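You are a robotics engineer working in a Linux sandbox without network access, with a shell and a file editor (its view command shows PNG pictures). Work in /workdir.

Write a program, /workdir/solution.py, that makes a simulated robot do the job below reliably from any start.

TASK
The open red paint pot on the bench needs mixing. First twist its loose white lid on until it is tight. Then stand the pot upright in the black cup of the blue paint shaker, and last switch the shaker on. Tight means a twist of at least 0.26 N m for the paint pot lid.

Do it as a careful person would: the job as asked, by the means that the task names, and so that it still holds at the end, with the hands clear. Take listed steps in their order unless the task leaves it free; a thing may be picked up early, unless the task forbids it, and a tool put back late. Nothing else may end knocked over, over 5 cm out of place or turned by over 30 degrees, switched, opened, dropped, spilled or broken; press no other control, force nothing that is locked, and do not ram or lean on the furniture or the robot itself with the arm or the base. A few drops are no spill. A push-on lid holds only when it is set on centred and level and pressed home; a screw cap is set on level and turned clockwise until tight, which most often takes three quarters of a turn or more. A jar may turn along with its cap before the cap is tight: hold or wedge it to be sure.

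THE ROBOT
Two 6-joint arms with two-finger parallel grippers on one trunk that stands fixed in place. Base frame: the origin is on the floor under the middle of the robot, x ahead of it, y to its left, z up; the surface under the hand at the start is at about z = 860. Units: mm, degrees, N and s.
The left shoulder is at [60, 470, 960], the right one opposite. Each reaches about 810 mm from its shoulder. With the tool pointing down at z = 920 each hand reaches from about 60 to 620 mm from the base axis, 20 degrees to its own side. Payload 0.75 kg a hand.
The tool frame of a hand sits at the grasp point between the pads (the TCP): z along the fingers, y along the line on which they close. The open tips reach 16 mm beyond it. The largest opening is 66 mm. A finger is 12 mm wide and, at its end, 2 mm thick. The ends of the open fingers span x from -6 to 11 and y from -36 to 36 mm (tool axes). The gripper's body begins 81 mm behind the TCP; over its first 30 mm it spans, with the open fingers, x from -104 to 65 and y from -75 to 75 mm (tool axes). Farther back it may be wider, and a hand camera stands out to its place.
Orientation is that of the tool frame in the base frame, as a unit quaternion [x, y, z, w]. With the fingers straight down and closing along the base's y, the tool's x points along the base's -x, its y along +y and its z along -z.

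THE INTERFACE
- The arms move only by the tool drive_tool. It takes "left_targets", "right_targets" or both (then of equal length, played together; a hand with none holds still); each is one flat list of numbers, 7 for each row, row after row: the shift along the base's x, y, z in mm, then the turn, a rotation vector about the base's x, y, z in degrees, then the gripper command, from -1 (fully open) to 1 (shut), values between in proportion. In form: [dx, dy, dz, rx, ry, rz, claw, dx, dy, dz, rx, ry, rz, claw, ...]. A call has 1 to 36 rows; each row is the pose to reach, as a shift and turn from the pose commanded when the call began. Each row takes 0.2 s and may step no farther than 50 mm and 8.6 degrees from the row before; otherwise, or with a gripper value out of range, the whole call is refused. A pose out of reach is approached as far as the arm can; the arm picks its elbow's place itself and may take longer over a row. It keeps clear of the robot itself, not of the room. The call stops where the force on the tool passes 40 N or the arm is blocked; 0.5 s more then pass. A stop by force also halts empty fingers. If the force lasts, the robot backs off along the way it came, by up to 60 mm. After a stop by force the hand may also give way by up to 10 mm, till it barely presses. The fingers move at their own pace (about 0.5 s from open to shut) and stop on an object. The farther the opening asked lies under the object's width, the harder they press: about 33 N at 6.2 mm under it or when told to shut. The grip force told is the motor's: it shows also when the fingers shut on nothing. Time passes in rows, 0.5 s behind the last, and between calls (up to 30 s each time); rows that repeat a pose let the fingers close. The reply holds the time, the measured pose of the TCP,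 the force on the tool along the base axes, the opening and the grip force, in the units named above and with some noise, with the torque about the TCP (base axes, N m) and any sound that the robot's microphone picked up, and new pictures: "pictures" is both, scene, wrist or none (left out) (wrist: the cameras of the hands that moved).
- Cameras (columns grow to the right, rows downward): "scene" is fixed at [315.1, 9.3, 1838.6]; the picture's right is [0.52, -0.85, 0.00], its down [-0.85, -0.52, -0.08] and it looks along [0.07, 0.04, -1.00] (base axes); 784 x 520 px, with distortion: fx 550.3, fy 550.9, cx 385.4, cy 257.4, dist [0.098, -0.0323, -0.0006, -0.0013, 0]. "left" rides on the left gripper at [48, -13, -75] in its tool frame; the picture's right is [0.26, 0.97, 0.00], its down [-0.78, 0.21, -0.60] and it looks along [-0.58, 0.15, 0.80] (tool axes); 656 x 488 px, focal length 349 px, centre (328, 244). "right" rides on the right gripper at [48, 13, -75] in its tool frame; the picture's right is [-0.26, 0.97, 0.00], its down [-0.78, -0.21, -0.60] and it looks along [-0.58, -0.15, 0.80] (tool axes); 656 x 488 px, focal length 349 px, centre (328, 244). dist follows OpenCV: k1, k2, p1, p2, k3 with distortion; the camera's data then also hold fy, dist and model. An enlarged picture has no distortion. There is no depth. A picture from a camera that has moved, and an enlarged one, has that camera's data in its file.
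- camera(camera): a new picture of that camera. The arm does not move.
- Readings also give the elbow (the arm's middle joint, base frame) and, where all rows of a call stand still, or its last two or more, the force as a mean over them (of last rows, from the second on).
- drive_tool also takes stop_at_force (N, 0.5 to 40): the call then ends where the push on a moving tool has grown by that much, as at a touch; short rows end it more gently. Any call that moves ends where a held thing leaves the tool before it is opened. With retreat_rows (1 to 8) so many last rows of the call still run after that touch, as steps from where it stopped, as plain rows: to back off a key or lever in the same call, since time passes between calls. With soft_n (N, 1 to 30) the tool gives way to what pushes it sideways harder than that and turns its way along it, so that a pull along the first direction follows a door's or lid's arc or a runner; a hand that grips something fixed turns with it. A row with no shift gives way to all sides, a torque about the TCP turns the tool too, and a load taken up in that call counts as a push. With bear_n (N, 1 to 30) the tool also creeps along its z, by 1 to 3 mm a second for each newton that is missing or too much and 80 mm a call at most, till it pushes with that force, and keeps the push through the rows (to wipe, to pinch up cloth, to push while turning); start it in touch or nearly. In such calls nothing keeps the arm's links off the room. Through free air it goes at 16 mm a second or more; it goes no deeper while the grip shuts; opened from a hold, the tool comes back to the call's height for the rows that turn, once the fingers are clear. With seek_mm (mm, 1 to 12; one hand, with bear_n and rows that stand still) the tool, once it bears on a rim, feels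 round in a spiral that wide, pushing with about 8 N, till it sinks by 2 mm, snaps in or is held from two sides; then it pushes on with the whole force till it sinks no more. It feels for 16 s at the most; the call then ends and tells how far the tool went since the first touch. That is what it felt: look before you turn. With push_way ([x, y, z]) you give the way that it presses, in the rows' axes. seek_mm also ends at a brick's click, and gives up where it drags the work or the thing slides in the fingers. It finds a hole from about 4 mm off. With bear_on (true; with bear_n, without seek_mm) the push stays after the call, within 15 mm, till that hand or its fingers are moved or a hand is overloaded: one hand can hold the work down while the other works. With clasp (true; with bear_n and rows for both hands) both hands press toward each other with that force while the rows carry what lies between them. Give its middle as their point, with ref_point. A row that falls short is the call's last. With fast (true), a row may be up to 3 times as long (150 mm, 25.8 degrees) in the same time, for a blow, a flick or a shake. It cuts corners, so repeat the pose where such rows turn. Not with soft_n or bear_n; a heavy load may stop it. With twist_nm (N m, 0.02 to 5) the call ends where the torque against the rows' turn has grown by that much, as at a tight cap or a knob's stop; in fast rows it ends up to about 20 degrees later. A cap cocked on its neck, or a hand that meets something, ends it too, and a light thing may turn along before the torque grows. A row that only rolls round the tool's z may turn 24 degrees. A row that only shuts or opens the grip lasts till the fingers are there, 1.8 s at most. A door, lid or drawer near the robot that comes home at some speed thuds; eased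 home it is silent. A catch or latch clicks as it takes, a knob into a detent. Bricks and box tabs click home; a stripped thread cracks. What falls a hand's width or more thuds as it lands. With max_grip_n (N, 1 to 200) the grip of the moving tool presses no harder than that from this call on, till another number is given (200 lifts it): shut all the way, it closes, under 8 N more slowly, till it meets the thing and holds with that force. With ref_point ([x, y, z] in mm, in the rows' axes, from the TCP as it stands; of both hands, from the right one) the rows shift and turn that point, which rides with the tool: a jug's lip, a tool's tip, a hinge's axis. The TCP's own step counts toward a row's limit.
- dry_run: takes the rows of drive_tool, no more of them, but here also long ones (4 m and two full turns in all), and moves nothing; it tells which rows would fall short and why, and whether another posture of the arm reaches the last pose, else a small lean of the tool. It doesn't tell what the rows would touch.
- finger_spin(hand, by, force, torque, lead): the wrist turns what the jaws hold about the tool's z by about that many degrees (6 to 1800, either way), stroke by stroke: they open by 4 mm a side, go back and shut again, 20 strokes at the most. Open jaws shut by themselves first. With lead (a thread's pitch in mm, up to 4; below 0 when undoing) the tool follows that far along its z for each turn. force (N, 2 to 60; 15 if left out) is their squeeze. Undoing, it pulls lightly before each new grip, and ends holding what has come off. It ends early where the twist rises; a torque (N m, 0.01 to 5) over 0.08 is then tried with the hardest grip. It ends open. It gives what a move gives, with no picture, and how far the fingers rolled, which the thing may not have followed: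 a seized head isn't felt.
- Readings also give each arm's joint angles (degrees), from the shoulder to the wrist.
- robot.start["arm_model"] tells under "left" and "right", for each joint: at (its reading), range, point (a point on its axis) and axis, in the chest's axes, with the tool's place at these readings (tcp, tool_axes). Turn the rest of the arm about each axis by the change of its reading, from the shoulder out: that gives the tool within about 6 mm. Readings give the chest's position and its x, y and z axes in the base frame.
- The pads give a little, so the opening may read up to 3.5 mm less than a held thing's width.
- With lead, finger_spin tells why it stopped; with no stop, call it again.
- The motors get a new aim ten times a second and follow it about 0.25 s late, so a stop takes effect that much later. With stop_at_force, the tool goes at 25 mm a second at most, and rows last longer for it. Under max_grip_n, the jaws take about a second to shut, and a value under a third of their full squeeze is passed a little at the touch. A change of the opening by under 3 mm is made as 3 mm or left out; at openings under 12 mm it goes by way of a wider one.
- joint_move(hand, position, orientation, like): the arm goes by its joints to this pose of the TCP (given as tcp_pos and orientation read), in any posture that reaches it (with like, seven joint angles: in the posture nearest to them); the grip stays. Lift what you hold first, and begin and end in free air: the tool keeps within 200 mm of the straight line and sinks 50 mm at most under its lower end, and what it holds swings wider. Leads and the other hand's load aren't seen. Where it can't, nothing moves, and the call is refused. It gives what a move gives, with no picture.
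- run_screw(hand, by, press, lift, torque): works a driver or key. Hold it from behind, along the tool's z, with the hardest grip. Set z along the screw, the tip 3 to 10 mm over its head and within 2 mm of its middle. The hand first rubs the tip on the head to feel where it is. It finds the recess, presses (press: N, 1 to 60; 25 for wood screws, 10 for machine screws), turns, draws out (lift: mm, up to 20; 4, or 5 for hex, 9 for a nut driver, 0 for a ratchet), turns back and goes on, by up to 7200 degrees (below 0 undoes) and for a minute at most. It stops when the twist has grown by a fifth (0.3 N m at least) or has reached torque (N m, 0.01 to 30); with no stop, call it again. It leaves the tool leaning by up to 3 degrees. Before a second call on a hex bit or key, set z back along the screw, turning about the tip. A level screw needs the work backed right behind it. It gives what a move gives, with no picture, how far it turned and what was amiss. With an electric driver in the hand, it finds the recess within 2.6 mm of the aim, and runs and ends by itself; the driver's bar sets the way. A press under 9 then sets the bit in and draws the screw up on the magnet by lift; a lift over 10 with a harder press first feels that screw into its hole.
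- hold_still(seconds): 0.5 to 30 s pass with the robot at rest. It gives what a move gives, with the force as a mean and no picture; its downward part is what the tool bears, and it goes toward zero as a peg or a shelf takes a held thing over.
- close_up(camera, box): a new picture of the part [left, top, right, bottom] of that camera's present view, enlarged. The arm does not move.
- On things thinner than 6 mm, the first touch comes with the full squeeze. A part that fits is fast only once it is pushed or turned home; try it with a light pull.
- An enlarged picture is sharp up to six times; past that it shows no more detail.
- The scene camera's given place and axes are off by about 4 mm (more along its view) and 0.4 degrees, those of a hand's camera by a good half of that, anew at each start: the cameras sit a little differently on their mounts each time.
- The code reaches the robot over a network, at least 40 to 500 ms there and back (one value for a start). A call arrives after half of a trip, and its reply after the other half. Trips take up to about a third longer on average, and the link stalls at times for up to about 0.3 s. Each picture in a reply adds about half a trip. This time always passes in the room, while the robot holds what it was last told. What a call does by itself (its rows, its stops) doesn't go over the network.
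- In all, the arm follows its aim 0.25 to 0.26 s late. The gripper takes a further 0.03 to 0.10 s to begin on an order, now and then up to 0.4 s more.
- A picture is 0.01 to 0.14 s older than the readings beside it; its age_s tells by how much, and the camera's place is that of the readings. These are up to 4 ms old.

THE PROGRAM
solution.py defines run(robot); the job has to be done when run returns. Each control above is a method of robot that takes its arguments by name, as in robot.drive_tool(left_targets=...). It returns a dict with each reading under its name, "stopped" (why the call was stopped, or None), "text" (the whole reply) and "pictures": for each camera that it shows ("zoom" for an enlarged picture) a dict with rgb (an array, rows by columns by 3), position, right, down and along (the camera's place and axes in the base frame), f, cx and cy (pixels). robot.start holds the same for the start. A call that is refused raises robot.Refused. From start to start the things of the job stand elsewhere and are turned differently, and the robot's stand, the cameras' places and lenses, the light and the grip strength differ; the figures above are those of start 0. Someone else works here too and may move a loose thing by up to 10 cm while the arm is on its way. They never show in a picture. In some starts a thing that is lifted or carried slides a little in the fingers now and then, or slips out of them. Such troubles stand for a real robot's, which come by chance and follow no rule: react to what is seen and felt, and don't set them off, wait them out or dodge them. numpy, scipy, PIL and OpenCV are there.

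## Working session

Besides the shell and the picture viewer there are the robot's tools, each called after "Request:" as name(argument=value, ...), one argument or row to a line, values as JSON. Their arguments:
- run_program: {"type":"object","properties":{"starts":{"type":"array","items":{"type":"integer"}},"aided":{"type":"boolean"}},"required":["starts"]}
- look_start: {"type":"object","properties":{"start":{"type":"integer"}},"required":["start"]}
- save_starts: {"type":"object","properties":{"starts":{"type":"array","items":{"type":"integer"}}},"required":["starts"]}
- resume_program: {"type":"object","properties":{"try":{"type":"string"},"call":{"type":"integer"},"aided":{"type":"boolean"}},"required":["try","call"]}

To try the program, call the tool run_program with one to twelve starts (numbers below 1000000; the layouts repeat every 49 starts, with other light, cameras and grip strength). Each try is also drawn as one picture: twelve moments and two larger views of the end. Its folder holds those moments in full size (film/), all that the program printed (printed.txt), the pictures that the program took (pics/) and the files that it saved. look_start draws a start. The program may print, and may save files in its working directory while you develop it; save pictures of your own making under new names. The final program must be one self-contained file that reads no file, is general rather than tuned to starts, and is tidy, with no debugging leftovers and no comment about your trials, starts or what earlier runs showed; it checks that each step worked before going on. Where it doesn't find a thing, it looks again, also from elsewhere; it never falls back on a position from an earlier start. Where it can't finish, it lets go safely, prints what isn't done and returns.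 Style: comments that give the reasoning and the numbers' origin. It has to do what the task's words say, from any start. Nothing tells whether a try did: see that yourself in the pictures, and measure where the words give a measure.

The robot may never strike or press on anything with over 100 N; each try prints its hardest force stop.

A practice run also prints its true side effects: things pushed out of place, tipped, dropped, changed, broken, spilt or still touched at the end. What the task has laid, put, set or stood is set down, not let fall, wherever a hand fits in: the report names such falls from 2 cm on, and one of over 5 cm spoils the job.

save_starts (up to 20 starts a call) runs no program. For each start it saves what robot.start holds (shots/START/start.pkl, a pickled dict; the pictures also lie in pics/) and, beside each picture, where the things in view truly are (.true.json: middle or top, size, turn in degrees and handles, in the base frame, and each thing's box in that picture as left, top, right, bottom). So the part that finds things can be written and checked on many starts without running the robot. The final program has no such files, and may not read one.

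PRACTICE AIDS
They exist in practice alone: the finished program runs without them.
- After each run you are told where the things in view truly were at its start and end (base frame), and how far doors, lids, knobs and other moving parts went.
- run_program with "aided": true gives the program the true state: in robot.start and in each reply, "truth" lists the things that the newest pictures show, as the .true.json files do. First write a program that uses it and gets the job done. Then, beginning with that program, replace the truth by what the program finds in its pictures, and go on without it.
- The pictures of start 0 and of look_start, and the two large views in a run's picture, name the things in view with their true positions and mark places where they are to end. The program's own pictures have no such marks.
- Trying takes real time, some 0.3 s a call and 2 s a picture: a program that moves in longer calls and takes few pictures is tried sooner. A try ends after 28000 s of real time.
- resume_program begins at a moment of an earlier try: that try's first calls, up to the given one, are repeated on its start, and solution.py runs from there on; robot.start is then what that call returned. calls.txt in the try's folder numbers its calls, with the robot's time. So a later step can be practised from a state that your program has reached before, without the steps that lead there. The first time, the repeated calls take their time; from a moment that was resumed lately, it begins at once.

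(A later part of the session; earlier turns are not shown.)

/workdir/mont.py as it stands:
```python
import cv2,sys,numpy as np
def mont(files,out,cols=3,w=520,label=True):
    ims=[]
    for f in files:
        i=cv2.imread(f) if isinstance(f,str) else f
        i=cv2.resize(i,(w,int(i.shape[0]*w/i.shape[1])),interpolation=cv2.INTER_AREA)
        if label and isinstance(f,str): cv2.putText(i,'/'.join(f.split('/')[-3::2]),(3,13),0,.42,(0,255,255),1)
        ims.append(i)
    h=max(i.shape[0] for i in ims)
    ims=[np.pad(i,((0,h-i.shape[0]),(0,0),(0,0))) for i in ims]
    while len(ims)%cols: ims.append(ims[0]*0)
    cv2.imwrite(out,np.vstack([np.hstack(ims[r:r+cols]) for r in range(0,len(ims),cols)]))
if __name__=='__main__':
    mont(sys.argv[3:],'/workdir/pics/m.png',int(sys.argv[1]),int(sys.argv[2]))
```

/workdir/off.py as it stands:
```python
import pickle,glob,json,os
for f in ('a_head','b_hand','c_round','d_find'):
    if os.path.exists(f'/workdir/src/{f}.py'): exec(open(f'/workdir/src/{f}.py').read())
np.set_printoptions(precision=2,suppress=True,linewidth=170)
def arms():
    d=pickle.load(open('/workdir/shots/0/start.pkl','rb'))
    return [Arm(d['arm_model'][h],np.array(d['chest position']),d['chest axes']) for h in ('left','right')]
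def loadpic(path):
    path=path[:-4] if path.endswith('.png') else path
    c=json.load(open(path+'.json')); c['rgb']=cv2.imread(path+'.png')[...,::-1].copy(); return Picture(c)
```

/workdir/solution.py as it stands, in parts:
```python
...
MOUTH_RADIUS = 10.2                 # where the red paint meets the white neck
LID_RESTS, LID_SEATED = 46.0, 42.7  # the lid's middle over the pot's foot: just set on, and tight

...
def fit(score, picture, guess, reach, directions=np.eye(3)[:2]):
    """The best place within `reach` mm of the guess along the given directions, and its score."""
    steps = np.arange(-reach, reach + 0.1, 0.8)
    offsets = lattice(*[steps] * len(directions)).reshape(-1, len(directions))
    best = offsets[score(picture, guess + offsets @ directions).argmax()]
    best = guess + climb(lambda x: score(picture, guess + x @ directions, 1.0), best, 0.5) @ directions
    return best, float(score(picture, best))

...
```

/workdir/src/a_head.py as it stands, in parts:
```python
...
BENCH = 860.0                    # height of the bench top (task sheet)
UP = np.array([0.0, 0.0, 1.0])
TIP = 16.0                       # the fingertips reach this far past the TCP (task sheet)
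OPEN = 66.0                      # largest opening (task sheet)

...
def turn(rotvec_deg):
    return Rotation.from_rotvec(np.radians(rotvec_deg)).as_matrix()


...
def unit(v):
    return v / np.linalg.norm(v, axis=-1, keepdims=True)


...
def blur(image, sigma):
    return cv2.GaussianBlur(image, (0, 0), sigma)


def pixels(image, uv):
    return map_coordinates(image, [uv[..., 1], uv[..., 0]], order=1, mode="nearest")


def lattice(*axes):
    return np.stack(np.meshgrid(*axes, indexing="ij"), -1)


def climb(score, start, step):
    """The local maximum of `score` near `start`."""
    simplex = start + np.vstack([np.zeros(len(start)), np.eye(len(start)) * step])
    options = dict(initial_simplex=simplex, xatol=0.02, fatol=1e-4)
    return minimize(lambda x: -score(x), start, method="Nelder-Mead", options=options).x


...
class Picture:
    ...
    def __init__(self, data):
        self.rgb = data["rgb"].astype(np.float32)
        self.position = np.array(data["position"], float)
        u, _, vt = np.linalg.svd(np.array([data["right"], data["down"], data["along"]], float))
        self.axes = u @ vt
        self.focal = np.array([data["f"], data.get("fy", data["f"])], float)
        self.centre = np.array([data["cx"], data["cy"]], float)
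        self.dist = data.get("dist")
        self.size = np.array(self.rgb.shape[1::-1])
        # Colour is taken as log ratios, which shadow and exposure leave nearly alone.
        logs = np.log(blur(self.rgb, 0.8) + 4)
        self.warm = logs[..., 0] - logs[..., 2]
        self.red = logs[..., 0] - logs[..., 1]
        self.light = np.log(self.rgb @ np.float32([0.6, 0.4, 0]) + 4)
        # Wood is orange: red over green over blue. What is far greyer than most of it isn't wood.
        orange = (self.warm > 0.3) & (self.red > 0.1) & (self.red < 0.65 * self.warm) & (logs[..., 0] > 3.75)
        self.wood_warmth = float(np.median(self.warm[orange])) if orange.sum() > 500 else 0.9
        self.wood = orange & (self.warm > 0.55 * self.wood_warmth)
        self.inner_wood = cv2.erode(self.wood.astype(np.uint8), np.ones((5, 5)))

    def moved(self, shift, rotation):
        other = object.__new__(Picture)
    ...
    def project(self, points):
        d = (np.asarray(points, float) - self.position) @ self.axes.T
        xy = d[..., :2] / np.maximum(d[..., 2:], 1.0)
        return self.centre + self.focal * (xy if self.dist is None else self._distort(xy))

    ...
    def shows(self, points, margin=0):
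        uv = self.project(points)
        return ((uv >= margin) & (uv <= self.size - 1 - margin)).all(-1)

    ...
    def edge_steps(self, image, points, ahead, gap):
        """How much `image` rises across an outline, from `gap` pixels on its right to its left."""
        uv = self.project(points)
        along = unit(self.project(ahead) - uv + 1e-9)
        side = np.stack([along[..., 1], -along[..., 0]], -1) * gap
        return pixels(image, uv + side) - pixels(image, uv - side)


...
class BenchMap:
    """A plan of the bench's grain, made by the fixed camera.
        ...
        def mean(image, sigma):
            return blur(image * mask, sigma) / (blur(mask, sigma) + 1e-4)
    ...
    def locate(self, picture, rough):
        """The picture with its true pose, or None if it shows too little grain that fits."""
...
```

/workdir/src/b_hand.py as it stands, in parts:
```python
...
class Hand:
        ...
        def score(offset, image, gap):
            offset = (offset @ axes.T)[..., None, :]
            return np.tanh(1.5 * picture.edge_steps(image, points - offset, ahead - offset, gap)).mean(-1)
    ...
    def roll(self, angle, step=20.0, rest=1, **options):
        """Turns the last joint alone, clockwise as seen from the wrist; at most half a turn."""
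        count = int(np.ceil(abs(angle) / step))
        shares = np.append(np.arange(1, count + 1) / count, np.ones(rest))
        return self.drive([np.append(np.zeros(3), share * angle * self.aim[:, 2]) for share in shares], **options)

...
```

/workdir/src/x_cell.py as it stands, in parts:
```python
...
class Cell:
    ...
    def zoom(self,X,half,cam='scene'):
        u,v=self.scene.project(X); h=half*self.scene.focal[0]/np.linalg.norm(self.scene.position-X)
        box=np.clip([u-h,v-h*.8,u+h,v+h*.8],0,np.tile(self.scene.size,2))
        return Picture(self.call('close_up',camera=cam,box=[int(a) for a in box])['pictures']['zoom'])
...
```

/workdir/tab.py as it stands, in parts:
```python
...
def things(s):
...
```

Request:
run_program(
  starts=[9,19,31,33,44,27],
)

```text
start 9: the program ran to its end; ended at 11 s after 10 calls; force stops 0; side effects: none; picture: runs/026_start9/film.png
truly, at the start (base frame, mm): paint pot middle [300.0, 243.0, 882.0], turned -34.0 degrees; paint shaker cup seat top [608.0, -20.0, 930.0], turned -90.0 degrees; paint shaker mode switch middle [530.0, -48.0, 887.0], turned to -0.0 degrees (shut 0.0, open 40.0); bench drill feed lever middle [551.0, 414.0, 1182.0], turned to -0.0 degrees (shut 0.0, open 60.0); unpainted owl figure middle [380.0, 250.0, 894.0], turned -90.0 degrees; spray booth fan switch middle [435.0, -545.0, 896.0], turned to -0.0 degrees (shut 0.0, open 40.0); sponge middle [350.0, -630.0, 876.0]; plinth middle [370.0, 400.0, 871.0], turned -90.0 degrees; paint pot lid middle [450.0, 150.0, 866.0], turned 180.0 degrees; bench drill quill middle [580.0, 470.0, 1027.0], slid to 0.0 (shut 0.0, open 56.0); plinth middle [370.0, 480.0, 871.0], turned -90.0 degrees; paint pot lid middle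 [397.0, 30.0, 903.0], turned -85.0 degrees; bench drill chuck middle [580.0, 470.0, 992.0], turned to -0.0 degrees (shut 0.0, open 360.0); ultrasonic cleaner start key middle [546.0, 145.0, 902.0], slid to -0.0 (shut 0.0, open 3.0); bench drill bit middle [580.0, 470.0, 962.0], slid to -0.0 (shut 0.0, open 14.0); spray booth turntable middle [560.0, -361.0, 880.0], turned to 0.0 degrees (shut 0.0, open 360.0)
truly, at the end (base frame, mm): paint pot middle [300.0, 243.0, 882.0], turned -34.0 degrees; paint shaker cup seat top [608.0, -20.0, 930.0], turned -90.0 degrees; paint shaker mode switch middle [530.0, -48.0, 887.0], turned to -0.0 degrees (shut 0.0, open 40.0); unpainted owl figure middle [380.0, 250.0, 894.0], turned -90.0 degrees; paint pot lid middle [450.0, 150.0, 866.0], turned 180.0 degrees; ultrasonic cleaner start key middle [546.0, 145.0, 902.0], slid to -0.0 (shut 0.0, open 3.0); paint pot lid middle [397.0, 30.0, 903.0], turned -85.0 degrees; paint pot middle [397.0, 30.0, 882.0], turned -85.0 degrees; ultrasonic cleaner middle [650.0, 200.0, 895.0], turned -90.0 degrees; cleaner tank middle [665.0, 200.0, 955.0], turned -180.0 degrees; paint pot lid middle [332.0, -60.0, 903.0], turned -60.0 degrees; plinth middle [370.0, 400.0, 871.0], turned -90.0 degrees; paint pot middle [332.0, -60.0, 882.0], turned -60.0 degrees; paint shaker cup middle [608.0, -20.0, 933.0], slid to -0.0 (shut 0.0, open 4.0); paint shaker middle [600.0, -20.0, 890.0], turned -90.0 degrees; spray booth fan switch middle [435.0, -545.0, 896.0], turned to -0.0 degrees (shut 0.0, open 40.0)
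truly, parts that move: paint shaker mode switch turns from 0 (shut) to 40 (open) degrees: -0 at the start, -0 to -0 on the way, -0 at the end; bench drill feed lever turns from 0 (shut) to 60 (open) degrees: -0 at the start, -0 to -0 on the way, -0 at the end; spray booth fan switch turns from 0 (shut) to 40 (open) degrees: -0 at the start, -0 to -0 on the way, -0 at the end; bench drill quill slides from 0 (shut) to 56 (open) mm: 0 at the start, 0 to 0 on the way, 0 at the end; bench drill chuck turns from 0 (shut) to 360 (open) degrees: -0 at the start, -0 to -0 on the way, -0 at the end; ultrasonic cleaner start key slides from 0 (shut) to 3 (open) mm: -0 at the start, -0 to -0 on the way, -0 at the end; bench drill bit slides from 0 (shut) to 14 (open) mm: -0 at the start, -0 to -0 on the way, -0 at the end; spray booth turntable turns from 0 (shut) to 360 (open) degrees: 0 at the start, 0 to 0 on the way, 0 at the end
mount 0.93922305 [ 47.3 -11.7 -75.2]
mount 0.8900597 [ 49.2  14.5 -78.5]
True (0.696708619594574, 0.662037402239169) [ 0.2 -3.8  1.5] [-3.1  1.7  0.4]

start 19: the program ran to its end; ended at 10 s after 10 calls; force stops 0; side effects: none; picture: runs/026_start19/film.png
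truly, at the start (base frame, mm): paint pot middle [504.0, 183.0, 882.0], turned 24.0 degrees; paint shaker cup seat top [608.0, 80.0, 930.0], turned -90.0 degrees; paint shaker mode switch middle [530.0, 52.0, 887.0], turned to -0.0 degrees (shut 0.0, open 40.0); unpainted owl figure middle [380.0, 350.0, 894.0], turned -90.0 degrees; paint pot lid middle [450.0, 250.0, 866.0], turned 180.0 degrees; sponge middle [350.0, -530.0, 876.0]; spray booth fan switch middle [435.0, -445.0, 896.0], turned to -0.0 degrees (shut 0.0, open 40.0); bench drill feed lever middle [551.0, 514.0, 1182.0], turned to -0.0 degrees (shut 0.0, open 60.0); ultrasonic cleaner start key middle [546.0, 245.0, 902.0], slid to -0.0 (shut 0.0, open 3.0); plinth middle [370.0, 500.0, 871.0], turned -90.0 degrees; paint pot lid middle [482.0, 130.0, 903.0], turned -85.0 degrees; paint pot middle [482.0, 130.0, 882.0], turned -85.0 degrees; paint pot lid middle [417.0, 40.0, 903.0], turned -60.0 degrees; plinth middle [370.0, 580.0, 871.0], turned -90.0 degrees; cleaner tank middle [665.0, 300.0, 955.0], turned -180.0 degrees; paint pot middle [417.0, 40.0, 882.0], turned -60.0 degrees
truly, at the end (base frame, mm): paint pot middle [504.0, 183.0, 882.0], turned 24.0 degrees; paint shaker cup seat top [608.0, 80.0, 930.0], turned -90.0 degrees; paint shaker mode switch middle [530.0, 52.0, 887.0], turned to -0.0 degrees (shut 0.0, open 40.0); paint pot lid middle [482.0, 130.0, 903.0], turned -85.0 degrees; paint pot middle [482.0, 130.0, 882.0], turned -85.0 degrees; paint pot lid middle [450.0, 250.0, 866.0], turned 180.0 degrees; paint pot lid middle [417.0, 40.0, 903.0], turned -60.0 degrees; paint pot middle [417.0, 40.0, 882.0], turned -60.0 degrees; ultrasonic cleaner start key middle [546.0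, 245.0, 902.0], slid to -0.0 (shut 0.0, open 3.0); unpainted owl figure middle [380.0, 350.0, 894.0], turned -90.0 degrees; paint shaker cup middle [608.0, 80.0, 933.0], slid to -0.0 (shut 0.0, open 4.0); paint shaker middle [600.0, 80.0, 890.0], turned -90.0 degrees; unpainted cat figure middle [350.0, -70.0, 892.0], turned -80.0 degrees; ultrasonic cleaner middle [650.0, 300.0, 895.0], turned -90.0 degrees; cleaner tank middle [665.0, 300.0, 955.0], turned -180.0 degrees; sponge middle [350.0, -530.0, 876.0]
truly, parts that move: paint shaker mode switch turns from 0 (shut) to 40 (open) degrees: -0 at the start, -0 to -0 on the way, -0 at the end; spray booth fan switch turns from 0 (shut) to 40 (open) degrees: -0 at the start, -0 to -0 on the way, -0 at the end; bench drill feed lever turns from 0 (shut) to 60 (open) degrees: -0 at the start, -0 to -0 on the way, -0 at the end; ultrasonic cleaner start key slides from 0 (shut) to 3 (open) mm: -0 at the start, -0 to -0 on the way, -0 at the end; spray booth turntable turns from 0 (shut) to 360 (open) degrees: 0 at the start, 0 to 0 on the way, 0 at the end; paint shaker cup slides from 0 (shut) to 4 (open) mm: -0 at the start, -0 to -0 on the way, -0 at the end
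mount 0.8811574 [ 46.5 -12.7 -74. ]
mount 0.9283166 [ 47.9  11.8 -75.9]
True (0.7199092507362366, 0.7806107920508426) [-4.  -6.8 -0. ] [ 2.1 -3.9  0.3]

start 31: the program ran to its end; ended at 13 s after 10 calls; force stops 0; side effects: none; picture: runs/026_start31/film.png
truly, at the start (base frame, mm): paint pot middle [549.0, 180.0, 882.0], turned 70.0 degrees; paint shaker cup seat top [658.0, 30.0, 930.0], turned -90.0 degrees; paint shaker mode switch middle [580.0, 2.0, 887.0], turned to -0.0 degrees (shut 0.0, open 40.0); unpainted cat figure middle [400.0, -120.0, 892.0], turned -80.0 degrees; unpainted owl figure middle [430.0, 300.0, 894.0], turned -90.0 degrees; paint pot lid middle [464.0, -10.0, 903.0], turned -60.0 degrees; paint pot middle [464.0, -10.0, 882.0], turned -60.0 degrees; paint pot lid middle [500.0, 200.0, 866.0], turned 180.0 degrees; paint pot lid middle [529.0, 80.0, 903.0], turned -85.0 degrees; paint pot middle [529.0, 80.0, 882.0], turned -85.0 degrees; ultrasonic cleaner start key middle [596.0, 195.0, 902.0], slid to -0.0 (shut 0.0, open 3.0); plinth middle [420.0, 450.0, 871.0], turned -90.0 degrees; paint shaker cup middle [658.0, 30.0, 933.0], slid to -0.0 (shut 0.0, open 4.0); paint shaker middle [650.0, 30.0, 890.0], turned -90.0 degrees; cleaner tank middle [715.0, 250.0, 955.0], turned -180.0 degrees; plinth middle [420.0, 530.0, 871.0], turned -90.0 degrees
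truly, at the end (base frame, mm): paint pot middle [549.0, 180.0, 882.0], turned 70.0 degrees; paint shaker cup seat top [658.0, 30.0, 930.0], turned -90.0 degrees; paint shaker mode switch middle [580.0, 2.0, 887.0], turned to -0.0 degrees (shut 0.0, open 40.0); paint pot lid middle [500.0, 200.0, 866.0], turned 180.0 degrees; unpainted owl figure middle [430.0, 300.0, 894.0], turned -90.0 degrees; paint pot lid middle [529.0, 80.0, 903.0], turned -85.0 degrees; paint pot middle [529.0, 80.0, 882.0], turned -85.0 degrees; ultrasonic cleaner start key middle [596.0, 195.0, 902.0], slid to -0.0 (shut 0.0, open 3.0); paint pot lid middle [464.0, -10.0, 903.0], turned -60.0 degrees; paint pot middle [464.0, -10.0, 882.0], turned -60.0 degrees; paint shaker cup middle [658.0, 30.0, 933.0], slid to -0.0 (shut 0.0, open 4.0); paint shaker middle [650.0, 30.0, 890.0], turned -90.0 degrees; ultrasonic cleaner middle [700.0, 250.0, 895.0], turned -90.0 degrees; plinth middle [420.0, 450.0, 871.0], turned -90.0 degrees; cleaner tank middle [715.0, 250.0, 955.0], turned -180.0 degrees; unpainted cat figure middle [400.0, -120.0, 892.0], turned -80.0 degrees
truly, parts that move: paint shaker mode switch turns from 0 (shut) to 40 (open) degrees: -0 at the start, -0 to -0 on the way, -0 at the end; ultrasonic cleaner start key slides from 0 (shut) to 3 (open) mm: -0 at the start, -0 to -0 on the way, -0 at the end; paint shaker cup slides from 0 (shut) to 4 (open) mm: -0 at the start, -0 to -0 on the way, -0 at the end
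mount 0.9401822 [ 44.4 -11.9 -72.5]
mount 0.93177396 [ 46.3  12.3 -71.7]
True (0.7085471153259277, 0.617086322809626) [0.4 2.3 3. ] [-0.3 -0.   1. ]

start 33: the program ran to its end; ended at 12 s after 10 calls; force stops 0; side effects: none; picture: runs/026_start33/film.png
truly, at the start (base frame, mm): paint pot middle [311.0, 390.0, 882.0], turned 54.0 degrees; paint shaker cup seat top [608.0, 80.0, 930.0], turned -90.0 degrees; paint shaker mode switch middle [530.0, 52.0, 887.0], turned to -0.0 degrees (shut 0.0, open 40.0); unpainted owl figure middle [380.0, 350.0, 894.0], turned -90.0 degrees; bench drill feed lever middle [551.0, 514.0, 1182.0], turned to -0.0 degrees (shut 0.0, open 60.0); bench drill power switch middle [535.0, 570.0, 1094.0], turned to -0.0 degrees (shut 0.0, open 40.0); plinth middle [370.0, 500.0, 871.0], turned -90.0 degrees; paint pot lid middle [430.0, 185.0, 903.0], turned -85.0 degrees; paint pot lid middle [450.0, 250.0, 866.0], turned 180.0 degrees; sponge middle [350.0, -530.0, 876.0]; spray booth fan switch middle [435.0, -445.0, 896.0], turned to -0.0 degrees (shut 0.0, open 40.0); paint pot middle [430.0, 185.0, 882.0], turned -85.0 degrees; ultrasonic cleaner start key middle [546.0, 245.0, 902.0], slid to -0.0 (shut 0.0, open 3.0); bench drill quill middle [580.0, 570.0, 1027.0], slid to 0.0 (shut 0.0, open 56.0); bench drill chuck middle [580.0, 570.0, 992.0], turned to -0.0 degrees (shut 0.0, open 360.0); plinth middle [370.0, 580.0, 871.0], turned -90.0 degrees
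truly, at the end (base frame, mm): paint pot middle [311.0, 390.0, 882.0], turned 54.0 degrees; paint shaker cup seat top [608.0, 80.0, 930.0], turned -90.0 degrees; paint shaker mode switch middle [530.0, 52.0, 887.0], turned to -0.0 degrees (shut 0.0, open 40.0); paint pot lid middle [430.0, 185.0, 903.0], turned -85.0 degrees; paint pot middle [430.0, 185.0, 882.0], turned -85.0 degrees; paint pot lid middle [365.0, 95.0, 903.0], turned -60.0 degrees; paint pot middle [365.0, 95.0, 882.0], turned -60.0 degrees; paint pot lid middle [450.0, 250.0, 866.0], turned 180.0 degrees; ultrasonic cleaner start key middle [546.0, 245.0, 902.0], slid to -0.0 (shut 0.0, open 3.0); unpainted owl figure middle [380.0, 350.0, 894.0], turned -90.0 degrees; paint shaker cup middle [608.0, 80.0, 933.0], slid to -0.0 (shut 0.0, open 4.0); paint shaker middle [600.0, 80.0, 890.0], turned -90.0 degrees; unpainted cat figure middle [350.0, -70.0, 892.0], turned -80.0 degrees; ultrasonic cleaner middle [650.0, 300.0, 895.0], turned -90.0 degrees; cleaner tank middle [665.0, 300.0, 955.0], turned -180.0 degrees; sponge middle [350.0, -530.0, 876.0]
truly, parts that move: paint shaker mode switch turns from 0 (shut) to 40 (open) degrees: -0 at the start, -0 to -0 on the way, -0 at the end; bench drill feed lever turns from 0 (shut) to 60 (open) degrees: -0 at the start, -0 to -0 on the way, -0 at the end; bench drill power switch turns from 0 (shut) to 40 (open) degrees: -0 at the start, -0 to -0 on the way, -0 at the end; spray booth fan switch turns from 0 (shut) to 40 (open) degrees: -0 at the start, -0 to -0 on the way, -0 at the end; ultrasonic cleaner start key slides from 0 (shut) to 3 (open) mm: -0 at the start, -0 to -0 on the way, -0 at the end; bench drill quill slides from 0 (shut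) to 56 (open) mm: 0 at the start, 0 to 0 on the way, 0 at the end; bench drill chuck turns from 0 (shut) to 360 (open) degrees: -0 at the start, -0 to -0 on the way, -0 at the end; bench drill bit slides from 0 (shut) to 14 (open) mm: -0 at the start, -0 to -0 on the way, -0 at the end
mount 0.87471724 [ 48.3 -13.4 -68.1]
mount 0.9334119 [ 46.5  10.8 -74.3]
True (0.6639229655265808, 0.7874441457484311) [ 1.  -1.6 -0.8] [ 1.5 -0.1  1.8]

start 44: the program ran to its end; ended at 13 s after 10 calls; force stops 0; side effects: none; picture: runs/026_start44/film.png
truly, at the start (base frame, mm): paint pot middle [323.0, 206.0, 882.0], turned -126.0 degrees; paint shaker cup seat top [608.0, 30.0, 930.0], turned -90.0 degrees; paint shaker mode switch middle [530.0, 2.0, 887.0], turned to -0.0 degrees (shut 0.0, open 40.0); paint pot lid middle [335.0, -10.0, 903.0], turned -60.0 degrees; unpainted owl figure middle [380.0, 300.0, 894.0], turned -90.0 degrees; unpainted cat figure middle [350.0, -120.0, 892.0], turned -80.0 degrees; paint pot middle [335.0, -10.0, 882.0], turned -60.0 degrees; paint pot lid middle [400.0, 80.0, 903.0], turned -85.0 degrees; paint pot lid middle [450.0, 200.0, 866.0], turned 180.0 degrees; paint pot middle [400.0, 80.0, 882.0], turned -85.0 degrees; ultrasonic cleaner start key middle [546.0, 195.0, 902.0], slid to -0.0 (shut 0.0, open 3.0); bench drill feed lever middle [551.0, 464.0, 1182.0], turned to -0.0 degrees (shut 0.0, open 60.0); plinth middle [370.0, 450.0, 871.0], turned -90.0 degrees; bench drill power switch middle [535.0, 520.0, 1094.0], turned to -0.0 degrees (shut 0.0, open 40.0); plinth middle [370.0, 530.0, 871.0], turned -90.0 degrees; bench drill quill middle [580.0, 520.0, 1027.0], slid to 0.0 (shut 0.0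, open 56.0)
truly, at the end (base frame, mm): paint pot middle [323.0, 206.0, 882.0], turned -126.0 degrees; paint shaker cup seat top [608.0, 30.0, 930.0], turned -90.0 degrees; paint shaker mode switch middle [530.0, 2.0, 887.0], turned to -0.0 degrees (shut 0.0, open 40.0); paint pot lid middle [400.0, 80.0, 903.0], turned -85.0 degrees; paint pot lid middle [450.0, 200.0, 866.0], turned 180.0 degrees; paint pot middle [400.0, 80.0, 882.0], turned -85.0 degrees; ultrasonic cleaner start key middle [546.0, 195.0, 902.0], slid to -0.0 (shut 0.0, open 3.0); unpainted owl figure middle [380.0, 300.0, 894.0], turned -90.0 degrees; paint pot lid middle [335.0, -10.0, 903.0], turned -60.0 degrees; paint pot middle [335.0, -10.0, 882.0], turned -60.0 degrees; paint shaker cup middle [608.0, 30.0, 933.0], slid to -0.0 (shut 0.0, open 4.0); paint shaker middle [600.0, 30.0, 890.0], turned -90.0 degrees; ultrasonic cleaner middle [650.0, 250.0, 895.0], turned -90.0 degrees; cleaner tank middle [665.0, 250.0, 955.0], turned -180.0 degrees; plinth middle [370.0, 450.0, 871.0], turned -90.0 degrees; unpainted cat figure middle [350.0, -120.0, 892.0], turned -80.0 degrees
truly, parts that move: paint shaker mode switch turns from 0 (shut) to 40 (open) degrees: -0 at the start, -0 to -0 on the way, -0 at the end; ultrasonic cleaner start key slides from 0 (shut) to 3 (open) mm: -0 at the start, -0 to -0 on the way, -0 at the end; bench drill feed lever turns from 0 (shut) to 60 (open) degrees: -0 at the start, -0 to -0 on the way, -0 at the end; bench drill power switch turns from 0 (shut) to 40 (open) degrees: -0 at the start, -0 to -0 on the way, -0 at the end; bench drill quill slides from 0 (shut) to 56 (open) mm: 0 at the start, 0 to 0 on the way, 0 at the end; bench drill chuck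 turns from 0 (shut) to 360 (open) degrees: -0 at the start, -0 to -0 on the way, -0 at the end; spray booth fan switch turns from 0 (shut) to 40 (open) degrees: -0 at the start, -0 to -0 on the way, -0 at the end; bench drill bit slides from 0 (shut) to 14 (open) mm: -0 at the start, -0 to -0 on the way, -0 at the end
mount 0.8899935 [ 48.4 -15.1 -77.9]
mount 0.84780926 [ 46.1  11.5 -73.2]
True (0.7623746395111084, 0.5974551489784996) [-0.7 -2.9  1.3] [-1.1 -0.   2.2]

start 27: the program ran to its end; ended at 16 s after 10 calls; force stops 0; side effects: none; picture: runs/026_start27/film.png
truly, at the start (base frame, mm): paint pot middle [377.0, 245.0, 882.0], turned -16.0 degrees; paint shaker cup seat top [658.0, 30.0, 930.0], turned -90.0 degrees; paint shaker mode switch middle [580.0, 2.0, 887.0], turned to -0.0 degrees (shut 0.0, open 40.0); unpainted owl figure middle [430.0, 300.0, 894.0], turned -90.0 degrees; unpainted cat figure middle [400.0, -120.0, 892.0], turned -80.0 degrees; paint pot lid middle [415.0, 33.0, 903.0], turned -60.0 degrees; paint pot middle [415.0, 33.0, 882.0], turned -60.0 degrees; paint pot lid middle [480.0, 123.0, 903.0], turned -85.0 degrees; paint pot lid middle [500.0, 200.0, 866.0], turned 180.0 degrees; paint pot middle [480.0, 123.0, 882.0], turned -85.0 degrees; plinth middle [420.0, 450.0, 871.0], turned -90.0 degrees; ultrasonic cleaner start key middle [596.0, 195.0, 902.0], slid to -0.0 (shut 0.0, open 3.0); plinth middle [420.0, 530.0, 871.0], turned -90.0 degrees; cleaner tank middle [715.0, 250.0, 955.0], turned 180.0 degrees; paint shaker cup middle [658.0, 30.0, 933.0], slid to -0.0 (shut 0.0, open 4.0); ultrasonic cleaner middle [700.0, 250.0, 895.0], turned -90.0 degrees
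truly, at the end (base frame, mm): paint pot middle [377.0, 245.0, 882.0], turned -16.0 degrees; paint shaker cup seat top [658.0, 30.0, 930.0], turned -90.0 degrees; paint shaker mode switch middle [580.0, 2.0, 887.0], turned to -0.0 degrees (shut 0.0, open 40.0); paint pot lid middle [480.0, 123.0, 903.0], turned -85.0 degrees; paint pot middle [480.0, 123.0, 882.0], turned -85.0 degrees; paint pot lid middle [500.0, 200.0, 866.0], turned 180.0 degrees; unpainted owl figure middle [430.0, 300.0, 894.0], turned -90.0 degrees; ultrasonic cleaner start key middle [596.0, 195.0, 902.0], slid to -0.0 (shut 0.0, open 3.0); paint shaker cup middle [658.0, 30.0, 933.0], slid to -0.0 (shut 0.0, open 4.0); paint shaker middle [650.0, 30.0, 890.0], turned -90.0 degrees; plinth middle [420.0, 450.0, 871.0], turned -90.0 degrees; unpainted cat figure middle [400.0, -120.0, 892.0], turned -80.0 degrees; ultrasonic cleaner middle [700.0, 250.0, 895.0], turned -90.0 degrees; cleaner tank middle [715.0, 250.0, 955.0], turned 180.0 degrees; sponge middle [400.0, -580.0, 876.0]; spray booth fan switch middle [484.0, -495.0, 896.0], turned to -0.0 degrees (shut 0.0, open 40.0)
truly, parts that move: paint shaker mode switch turns from 0 (shut) to 40 (open) degrees: -0 at the start, -0 to -0 on the way, -0 at the end; ultrasonic cleaner start key slides from 0 (shut) to 3 (open) mm: -0 at the start, -0 to -0 on the way, -0 at the end; paint shaker cup slides from 0 (shut) to 4 (open) mm: -0 at the start, -0 to -0 on the way, -0 at the end; spray booth fan switch turns from 0 (shut) to 40 (open) degrees: -0 at the start, -0 to -0 on the way, -0 at the end
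mount 0.88116646 [ 50.5 -12.5 -76.7]
mount 0.87327194 [ 47.   13.7 -76.3]
True (0.7568580508232117, 0.6140450568511591) [-1.4  5.3  0.4] [ 0.3 -2.3 -1.5]
```

```bash
cd /workdir && cat > src/c_round.py <<'E'


# --------------------------------------------------------------------------------------------
# Finding things by their outlines
# --------------------------------------------------------------------------------------------

# Sizes in mm, measured in the pictures against the bench.
LID_RADIUS, LID_HEIGHT = 15.0, 13.0
POT_RADIUS, POT_HEIGHT = 16.0, 44.0
MOUTH_RADIUS = 10.2                 # where the red paint meets the white neck
LID_RESTS, LID_SEATED = 46.0, 42.7  # the lid's middle over the pot's foot: just set on, and tight
CUP_FLOOR, CUP_RIM = BENCH + 70, BENCH + 86
LEVEL = np.eye(3)[:2]


def ring(radius, axis=UP, count=48):
    """A circle round an axis, anticlockwise as seen from its tip."""
    first = unit(np.cross(axis, [0.3, 1.0, 0.1]))
    angles = np.linspace(0, 2 * np.pi, count, endpoint=False)[:, None]
    return radius * (first * np.cos(angles) + np.cross(axis, first) * np.sin(angles))


def rounded_box(half_x, half_y, corner, count=64):
    """A level rectangle with round corners, anticlockwise."""
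    rays = ring(1.0, count=count)
    inner = np.array([half_x - corner, half_y - corner, 0])
    points = rays * (half_x + half_y)
    for _ in range(20):
        points -= rays * (np.linalg.norm(np.maximum(np.abs(points) - inner, 0), axis=1, keepdims=True) - corner)
    return points


def outline_steps(picture, image, middles, rim, height, gap, axis=UP):
    """How much higher `image` is inside than outside, all round the outlines of upright prisms."""
    points = np.asarray(middles)[..., None, :] + rim
    along = np.roll(rim, -1, 0) - np.roll(rim, 1, 0)
    # On the side that faces the camera the outline is the lower rim, elsewhere the upper.
    facing = ((picture.position - points) * np.cross(along, axis)).sum(-1, keepdims=True) > 0
    points = points + np.where(facing, -0.5, 0.5) * height * axis
    return picture.edge_steps(image, points, points + 0.1 * along, gap)


def lid_score(picture, middles, gap=2.0, axis=UP, radius=LID_RADIUS):
    """Near 1 where a colourless drum of the lid's size stands against wood or red paint."""
    steps = outline_steps(picture, picture.grey, middles, ring(radius, axis), LID_HEIGHT, gap, axis)
    return np.tanh(1.5 * gap * steps).mean(-1)


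def mouth_score(picture, middles, gap=2.0):
    """Near 1 where red paint shows in the neck of an open pot."""
    return np.tanh(gap * outline_steps(picture, picture.red, middles, ring(MOUTH_RADIUS), 0, gap)).mean(-1)


def fit(score, picture, guess, reach, directions=LEVEL, **shape):
    """The best place within `reach` mm of the guess along the given directions, and its score."""
    steps = np.arange(-reach, reach + 0.1, 0.8)
    offsets = lattice(*[steps] * len(directions)).reshape(-1, len(directions))
    best = offsets[score(picture, guess + offsets @ directions, **shape).argmax()]
    best = guess + climb(lambda x: score(picture, guess + x @ directions, 1.0, **shape), best, 0.5) @ directions
    return best, float(score(picture, best, **shape))


def scan(score, pictures, z, least):
    """All places on the bench, at the height z, that score at least `least`; the best first."""
    grid = lattice(np.arange(*WORK_X, 2.0), np.arange(*WORK_Y, 2.0), [z]).reshape(-1, 3)
    found = []
    for picture in pictures:
        places = grid[picture.shows(grid, 25)]
        places = places[pixels(picture.inner_wood, picture.project(places)) == 0]
        scores = score(picture, places, 3.0)
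        while len(scores) and scores.max() > least - 0.15:
            guess = places[scores.argmax()]
            found.append(fit(score, picture, guess, 2))
            scores[np.linalg.norm(places - guess, axis=1) < LID_RADIUS] = -1
    best = []
    for place, value in sorted(found, key=lambda f: -f[1]):
        if value >= least and all(np.linalg.norm(place - other) > LID_RADIUS for other, _ in best):
            best.append((place, value))
    return best
E
python3 - <<'E'
import re
s=open('/workdir/src/a_head.py').read()
s=s.replace('''        self.red = logs[..., 0] - logs[..., 1]
''','''        self.red = np.clip(logs[..., 0] - logs[..., 1], 0, 1.2)
''')
s=s.replace('''        self.inner_wood = cv2.erode(self.wood.astype(np.uint8), np.ones((5, 5)))
''','''        self.inner_wood = cv2.erode(self.wood.astype(np.uint8), np.ones((5, 5)))
        self.grey = -np.clip(self.warm / self.wood_warmth, 0, 1.1)
''')
s=s.replace('''UP = np.array([0.0, 0.0, 1.0])
''','''UP = np.array([0.0, 0.0, 1.0])
WORK_X, WORK_Y = (260, 800), (-260, 520)    # the part of the bench that is searched and mapped
''')
open('/workdir/src/a_head.py','w').write(s)
E
cat > t_find.py <<'E'
exec(open('off.py').read())
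import sys,time
from tab import things
for r in sys.argv[1:]:
    s=int(r.split('start')[1]); T=things(s%49)
    ps=[loadpic(f) for f in sorted(glob.glob(f'runs/{r}/pics/*zoom.png'))[:6]]
    hp=loadpic(sorted(glob.glob(f'runs/{r}/pics/*left.png'))[1])
    t=time.time(); m=BenchMap(ps,WORK_X,WORK_Y); hp=m.locate(hp,True)
    def nm(p):
        t=min(T,key=lambda t:np.hypot(*(np.array(t.get('centre',t.get('top')))-p)[:2])); c=np.array(t.get('centre',t.get('top'))); return '%s z%d %s'%(t['name'][-9:],c[2],(p-c)[:2].round())
    print(r,ps[0].position)
    for sc,z in ((lid_score,866.5),(mouth_score,904)):
        for p,v in scan(sc,ps,z,.45): print('   ',sc.__name__,p.round(),round(v,2),nm(p),'rgb',[pixels(blur(q.rgb[...,k],3),q.project(p[None]+[0,0,6])).round()[0] for q in [q for q in ps if q.shows(p,20)][:1] for k in range(3)],'hand',round(fit(sc,hp,p,3)[1],2) if hp.shows(p,20) else '-')
    print(time.time()-t)
E
python3 t_find.py 021_start0 026_start{9,19,31,33,44,27} | sed 's/np.float32//g'
```

```text
021_start0 [ 315.1    9.3 1838.6]
    lid_score [449. 198. 866.] 0.98 t pot lid z866 [-1. -2.] rgb [(95.0), (85.0), (71.0)] hand 0.97
    lid_score [333. -12. 866.] 0.96 t pot lid z903 [ 1. -2.] rgb [(207.0), (198.0), (180.0)] hand -
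    lid_score [401.  82. 866.] 0.65 t pot lid z903 [4. 2.] rgb [(182.0), (173.0), (156.0)] hand 0.07
    lid_score [ 351. -118.  866.] 0.55 at figure z892 [1. 2.] rgb [(171.0), (158.0), (139.0)] hand -
    lid_score [380. 298. 866.] 0.45 wl figure z894 [ 0. -2.] rgb [(86.0), (81.0), (75.0)] hand -
    mouth_score [321.  73. 904.] 0.95 paint pot z882 [ 0. -1.] rgb [(151.0), (37.0), (28.0)] hand -
2.6744308471679688
026_start9 [ 167.8 -204.8 1907.4]
    lid_score [339. -58. 866.] 0.98 t pot lid z903 [-58. -88.] rgb [(190.0), (185.0), (169.0)] hand 0.05
    lid_score [452. 147. 866.] 0.98 t pot lid z866 [ 2. -3.] rgb [(92.0), (83.0), (71.0)] hand 0.98
    lid_score [ 350. -176.  866.] 0.57 t pot lid z903 [ -47. -206.] rgb [(181.0), (173.0), (155.0)] hand -
    lid_score [382. 248. 866.] 0.56 wl figure z894 [ 2. -2.] rgb [(70.0), (66.0), (60.0)] hand -
    lid_score [405.  35. 866.] 0.5 t pot lid z903 [8. 5.] rgb [(181.0), (175.0), (160.0)] hand 0.09
    mouth_score [302. 241. 904.] 0.95 paint pot z882 [ 2. -2.] rgb [(104.0), (26.0), (18.0)] hand -
2.987837314605713
026_start19 [ 740.1    6.  1873.5]
    lid_score [397.  38. 866.] 0.98 t pot lid z903 [-20.  -2.] rgb [(168.0), (165.0), (161.0)] hand 0.04
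    lid_score [444. 247. 866.] 0.84 t pot lid z866 [-6. -3.] rgb [(150.0), (147.0), (144.0)] hand -
    lid_score [344. -73. 866.] 0.66 t pot lid z903 [ -73. -113.] rgb [(121.0), (116.0), (110.0)] hand -
    lid_score [477. 125. 866.] 0.57 t pot lid z903 [-5. -5.] rgb [(143.0), (139.0), (135.0)] hand 0.53
    lid_score [373. 347. 866.] 0.52 wl figure z894 [-7. -3.] rgb [(59.0), (53.0), (49.0)] hand -
    lid_score [354. 368. 866.] 0.47 wl figure z894 [-26.  18.] rgb [(61.0), (58.0), (58.0)] hand -
    mouth_score [498. 180. 904.] 0.96 paint pot z882 [-6. -3.] rgb [(105.0), (27.0), (22.0)] hand 0.37
3.1959328651428223
026_start31 [ 756.8   80.2 1726.3]
    lid_score [452. -14. 866.] 0.93 t pot lid z903 [-12.  -4.] rgb [(200.0), (183.0), (164.0)] hand 0.06
    lid_score [500. 202. 866.] 0.88 t pot lid z866 [0. 2.] rgb [(136.0), (120.0), (105.0)] hand 0.96
    lid_score [ 402. -120.  866.] 0.66 at figure z892 [2. 0.] rgb [(156.0), (139.0), (123.0)] hand 0.17
    lid_score [519.  81. 866.] 0.63 t pot lid z903 [-10.   1.] rgb [(207.0), (189.0), (170.0)] hand 0.18
    lid_score [405. 323. 866.] 0.49 wl figure z894 [-25.  23.] rgb [(164.0), (151.0), (141.0)] hand -
    lid_score [428. 303. 866.] 0.45 wl figure z894 [-2.  3.] rgb [(64.0), (51.0), (41.0)] hand -
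    mouth_score [550. 182. 904.] 0.96 paint pot z882 [1. 2.] rgb [(161.0), (39.0), (30.0)] hand 0.01
2.786447525024414
026_start33 [  93.4 -135.9 1949.2]
    lid_score [449. 246. 866.] 0.98 t pot lid z866 [-1. -4.] rgb [(157.0), (148.0), (136.0)] hand 0.96
    lid_score [373. 100. 866.] 0.97 t pot lid z903 [-57. -85.] rgb [(99.0), (88.0), (76.0)] hand -0.04
    lid_score [428. 181. 866.] 0.56 t pot lid z903 [-2. -4.] rgb [(100.0), (90.0), (80.0)] hand 0.44
    lid_score [346. -71. 866.] 0.55 de switch z887 [-184. -123.] rgb [(174.0), (163.0), (149.0)] hand -
    lid_score [380. 346. 866.] 0.54 wl figure z894 [-0. -4.] rgb [(83.0), (76.0), (69.0)] hand -
    mouth_score [311. 385. 904.] 0.96 paint pot z882 [-0. -5.] rgb [(179.0), (45.0), (36.0)] hand -
3.0486392974853516
026_start44 [ -61.1  -35.5 2106.2]
    lid_score [450. 199. 866.] 0.98 t pot lid z866 [-0. -1.] rgb [(92.0), (85.0), (75.0)] hand 0.99
    lid_score [346. -11. 866.] 0.98 t pot lid z903 [11. -1.] rgb [(187.0), (184.0), (175.0)] hand 0.1
    lid_score [398.  78. 866.] 0.57 t pot lid z903 [-2. -2.] rgb [(159.0), (154.0), (143.0)] hand 0.23
    lid_score [ 347. -120.  866.] 0.57 at figure z892 [-3. -0.] rgb [(172.0), (166.0), (153.0)] hand -
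    lid_score [380. 300. 866.] 0.54 wl figure z894 [ 0. -0.] rgb [(76.0), (75.0), (73.0)] hand -
    mouth_score [322. 205. 904.] 0.95 paint pot z882 [-1. -1.] rgb [(98.0), (24.0), (18.0)] hand -
2.75217604637146
026_start27 [ 618.8  242.9 1800. ]
    lid_score [405.  33. 866.] 0.96 t pot lid z903 [-10.   0.] rgb [(187.0), (172.0), (154.0)] hand -0.0
    lid_score [500. 209. 866.] 0.94 t pot lid z866 [-0.  9.] rgb [(128.0), (114.0), (99.0)] hand 0.96
    lid_score [ 399. -110.  866.] 0.6 at figure z892 [-1. 10.] rgb [(167.0), (152.0), (133.0)] hand 0.18
    lid_score [472. 126. 866.] 0.58 t pot lid z903 [-8.  3.] rgb [(210.0), (194.0), (174.0)] hand 0.55
    lid_score [420. 319. 866.] 0.46 wl figure z894 [-10.  19.] rgb [(142.0), (132.0), (123.0)] hand -
    lid_score [692.  -8. 866.] 0.45  cup seat z930 [ 34. -38.] rgb [(25.0), (31.0), (44.0)] hand 0.0
    mouth_score [377. 254. 904.] 0.95 paint pot z882 [-0.  9.] rgb [(103.0), (26.0), (19.0)] hand -
2.528649091720581
```

```bash
cd /workdir && sed -i 's|self.grey = -np.clip(self.warm / self.wood_warmth, 0, 1.1)|self.grey = -np.clip(np.abs(self.warm) / self.wood_warmth, 0, 1.1)\n        self.blue = np.clip(-self.warm, 0, 0.6)|' src/a_head.py && cat > t_sh.py <<'E'
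exec(open('off.py').read())
import sys,time
from tab import things
from mont import mont
D=[]
for r in sys.argv[1:]:
    s=int(r.split('start')[1]); T=things(s%49)
    ps=[loadpic(f) for f in sorted(glob.glob(f'runs/{r}/pics/*zoom.png'))[:6]]
    cup=np.array([t['top'] for t in T if 'cup seat' in t['name']][0]); 
    p=max(ps,key=lambda p:(p.warm<-.4).sum()-3e4*(not p.shows(cup,120)))
    pots=[np.array(t['centre']) for t in T if t['name']=='paint pot']
    m=scan(mouth_score,ps,904,.7)[0][0]; off=min((m-q for q in pots),key=lambda d:np.hypot(*d[:2]))[:2]
    D.append((p,cup,off))
def body(p,x,sh,gap):
    rim=rounded_box(sh[0],sh[1],sh[2])@turn([0,0,x[2]]).T
    return np.tanh(2*gap*outline_steps(p,p.blue,[x[0],x[1],(sh[3]+sh[4])/2],rim,sh[4]-sh[3],gap)).mean()
def cupf(p,x,sh,gap):
    rim=rounded_box(sh[0],sh[0],sh[1])
    return np.tanh(2*gap*outline_steps(p,-p.blue,[x[0],x[1],(sh[2]+sh[3])/2],rim,sh[3]-sh[2],gap)).mean()
sb=np.array([55,50,12,872,913.]); sc=np.array([23,17,928,946.])
xb=[np.r_[c[:2]+o-[8,0],0] for p,c,o in D]; xc=[c[:2]+o for p,c,o in D]
for it in range(4):
    gap=3 if it<1 else 1.2
    xb=[climb(lambda x:body(p,x,sb,gap),x,1) for (p,c,o),x in zip(D,xb)]
    xc=[climb(lambda x:cupf(p,x,sc,gap),x,1) for (p,c,o),x in zip(D,xc)]
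    sb=climb(lambda s:np.mean([body(p,x,s,gap) for (p,c,o),x in zip(D,xb)]),sb,1)
    sc=climb(lambda s:np.mean([cupf(p,x,s,gap) for (p,c,o),x in zip(D,xc)]),sc,1)
    print(sb,sc)
ims=[]
for (p,c,o),a,b in zip(D,xb,xc):
    print(p.position,'body',a-np.r_[c[:2]+o-[8,0],0],body(p,a,sb,2),'cup',b-c[:2]-o,cupf(p,b,sc,2))
    im=(p.rgb[...,::-1]/255)**.6*255; im=im.astype(np.uint8).copy()
    for z in sc[2:]:
        for u in p.project(rounded_box(sc[0],sc[0],sc[1])+[b[0],b[1],z]): cv2.circle(im,tuple(int(round(k)) for k in u),0,(0,255,255))
    for z in sb[3:]:
        for u in p.project(rounded_box(*sb[:3])+[a[0],a[1],z]): cv2.circle(im,tuple(int(round(k)) for k in u),1,(0,255,0))
    u,v=p.project(c).astype(int); ims.append(np.pad(im,((200,200),(200,200),(0,0)))[v+20:v+380,u+20:u+380])
mont(ims,'pics/m.png',4,400)
E
python3 t_sh.py 021_start0 026_start{9,19,31,33,44,27}
```

```text
[ 52.65  49.05  15.11 870.24 914.92] [ 23.63  20.07 933.1  941.37]
[ 52.67  48.85  14.2  871.55 914.44] [ 23.12  18.67 932.56 941.84]
[ 52.87  49.05  13.35 873.26 912.31] [ 23.11  18.64 932.56 941.85]
[ 53.01  48.98  13.18 874.23 911.7 ] [ 23.11  18.64 932.56 941.85]
[ 315.1    9.3 1838.6] body [3.97 0.13 0.37] 0.63363403 cup [-1.85 -0.46] 0.98069704
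[ 167.8 -204.8 1907.4] body [0.04 2.6  0.07] 0.53615654 cup [ 0.42 -1.96] 0.98266697
[ 740.1    6.  1873.5] body [-1.09 -0.2  -0.04] 0.9544842 cup [ 0.36 -0.59] 0.9737786
[ 756.8   80.2 1726.3] body [ 0.9  -0.47  0.41] 0.95869887 cup [ 2.27 -1.28] 0.9514239
[  93.4 -135.9 1949.2] body [-2.61 -0.32 -0.29] 0.70360136 cup [-2.43  0.19] 0.98233664
[ -61.1  -35.5 2106.2] body [ 0.37 -1.46 -0.12] 0.9607456 cup [ 0.57 -1.99] 0.9822731
[ 618.8  242.9 1800. ] body [-1.92 -0.43 -0.26] 0.6301018 cup [-0.45 -2.3 ] 0.96811306
```

View /workdir/pics/m.png

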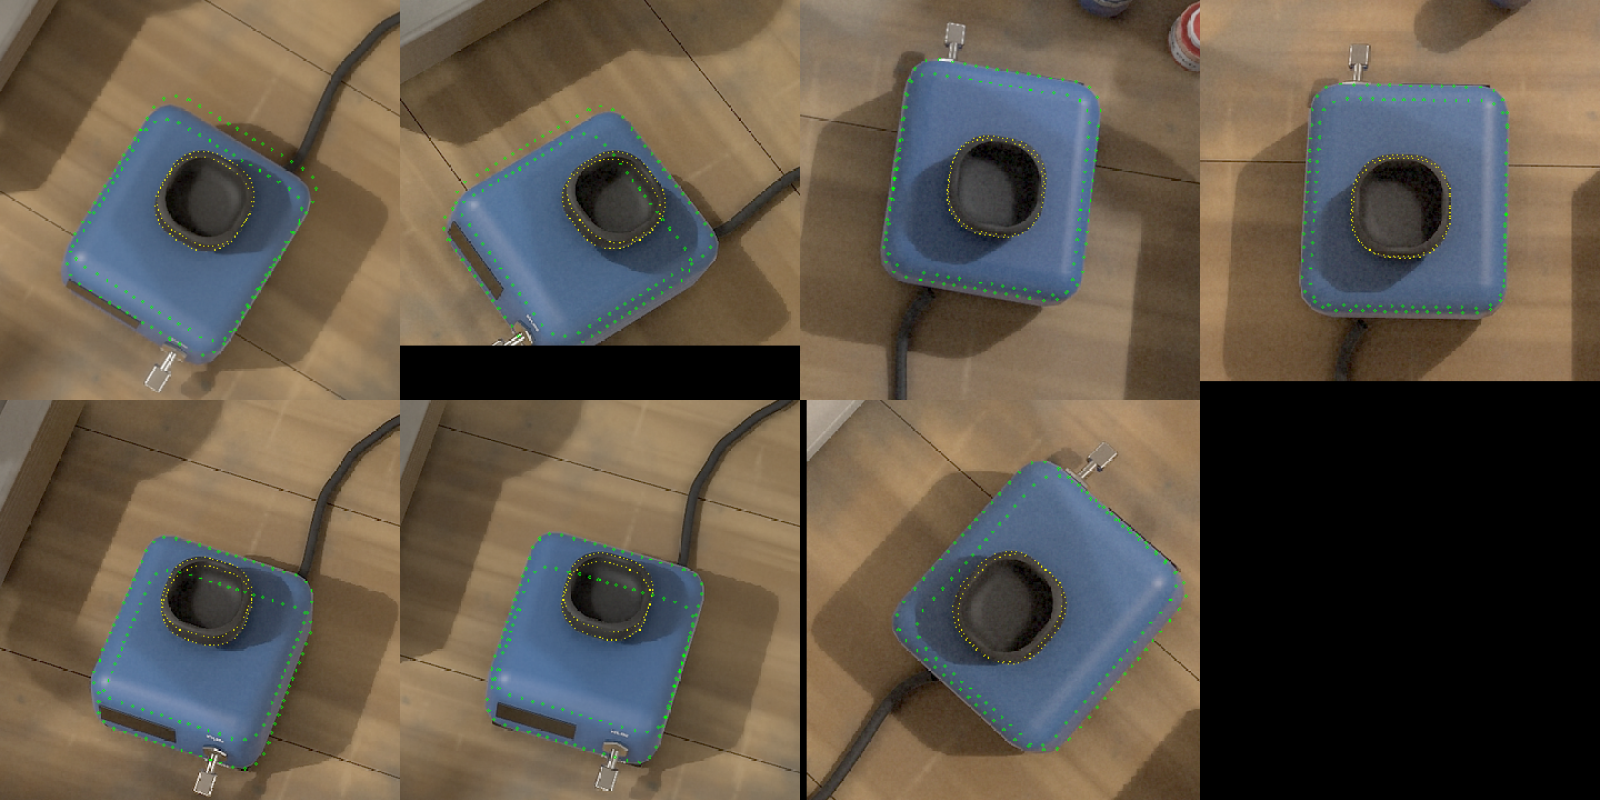

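```bash
cd /workdir && python3 mont.py 3 560 runs/024_start0/pics/{164_left,166_left,175_left,180_left,159_right,163_right}.png
```

```text
(no output)
```

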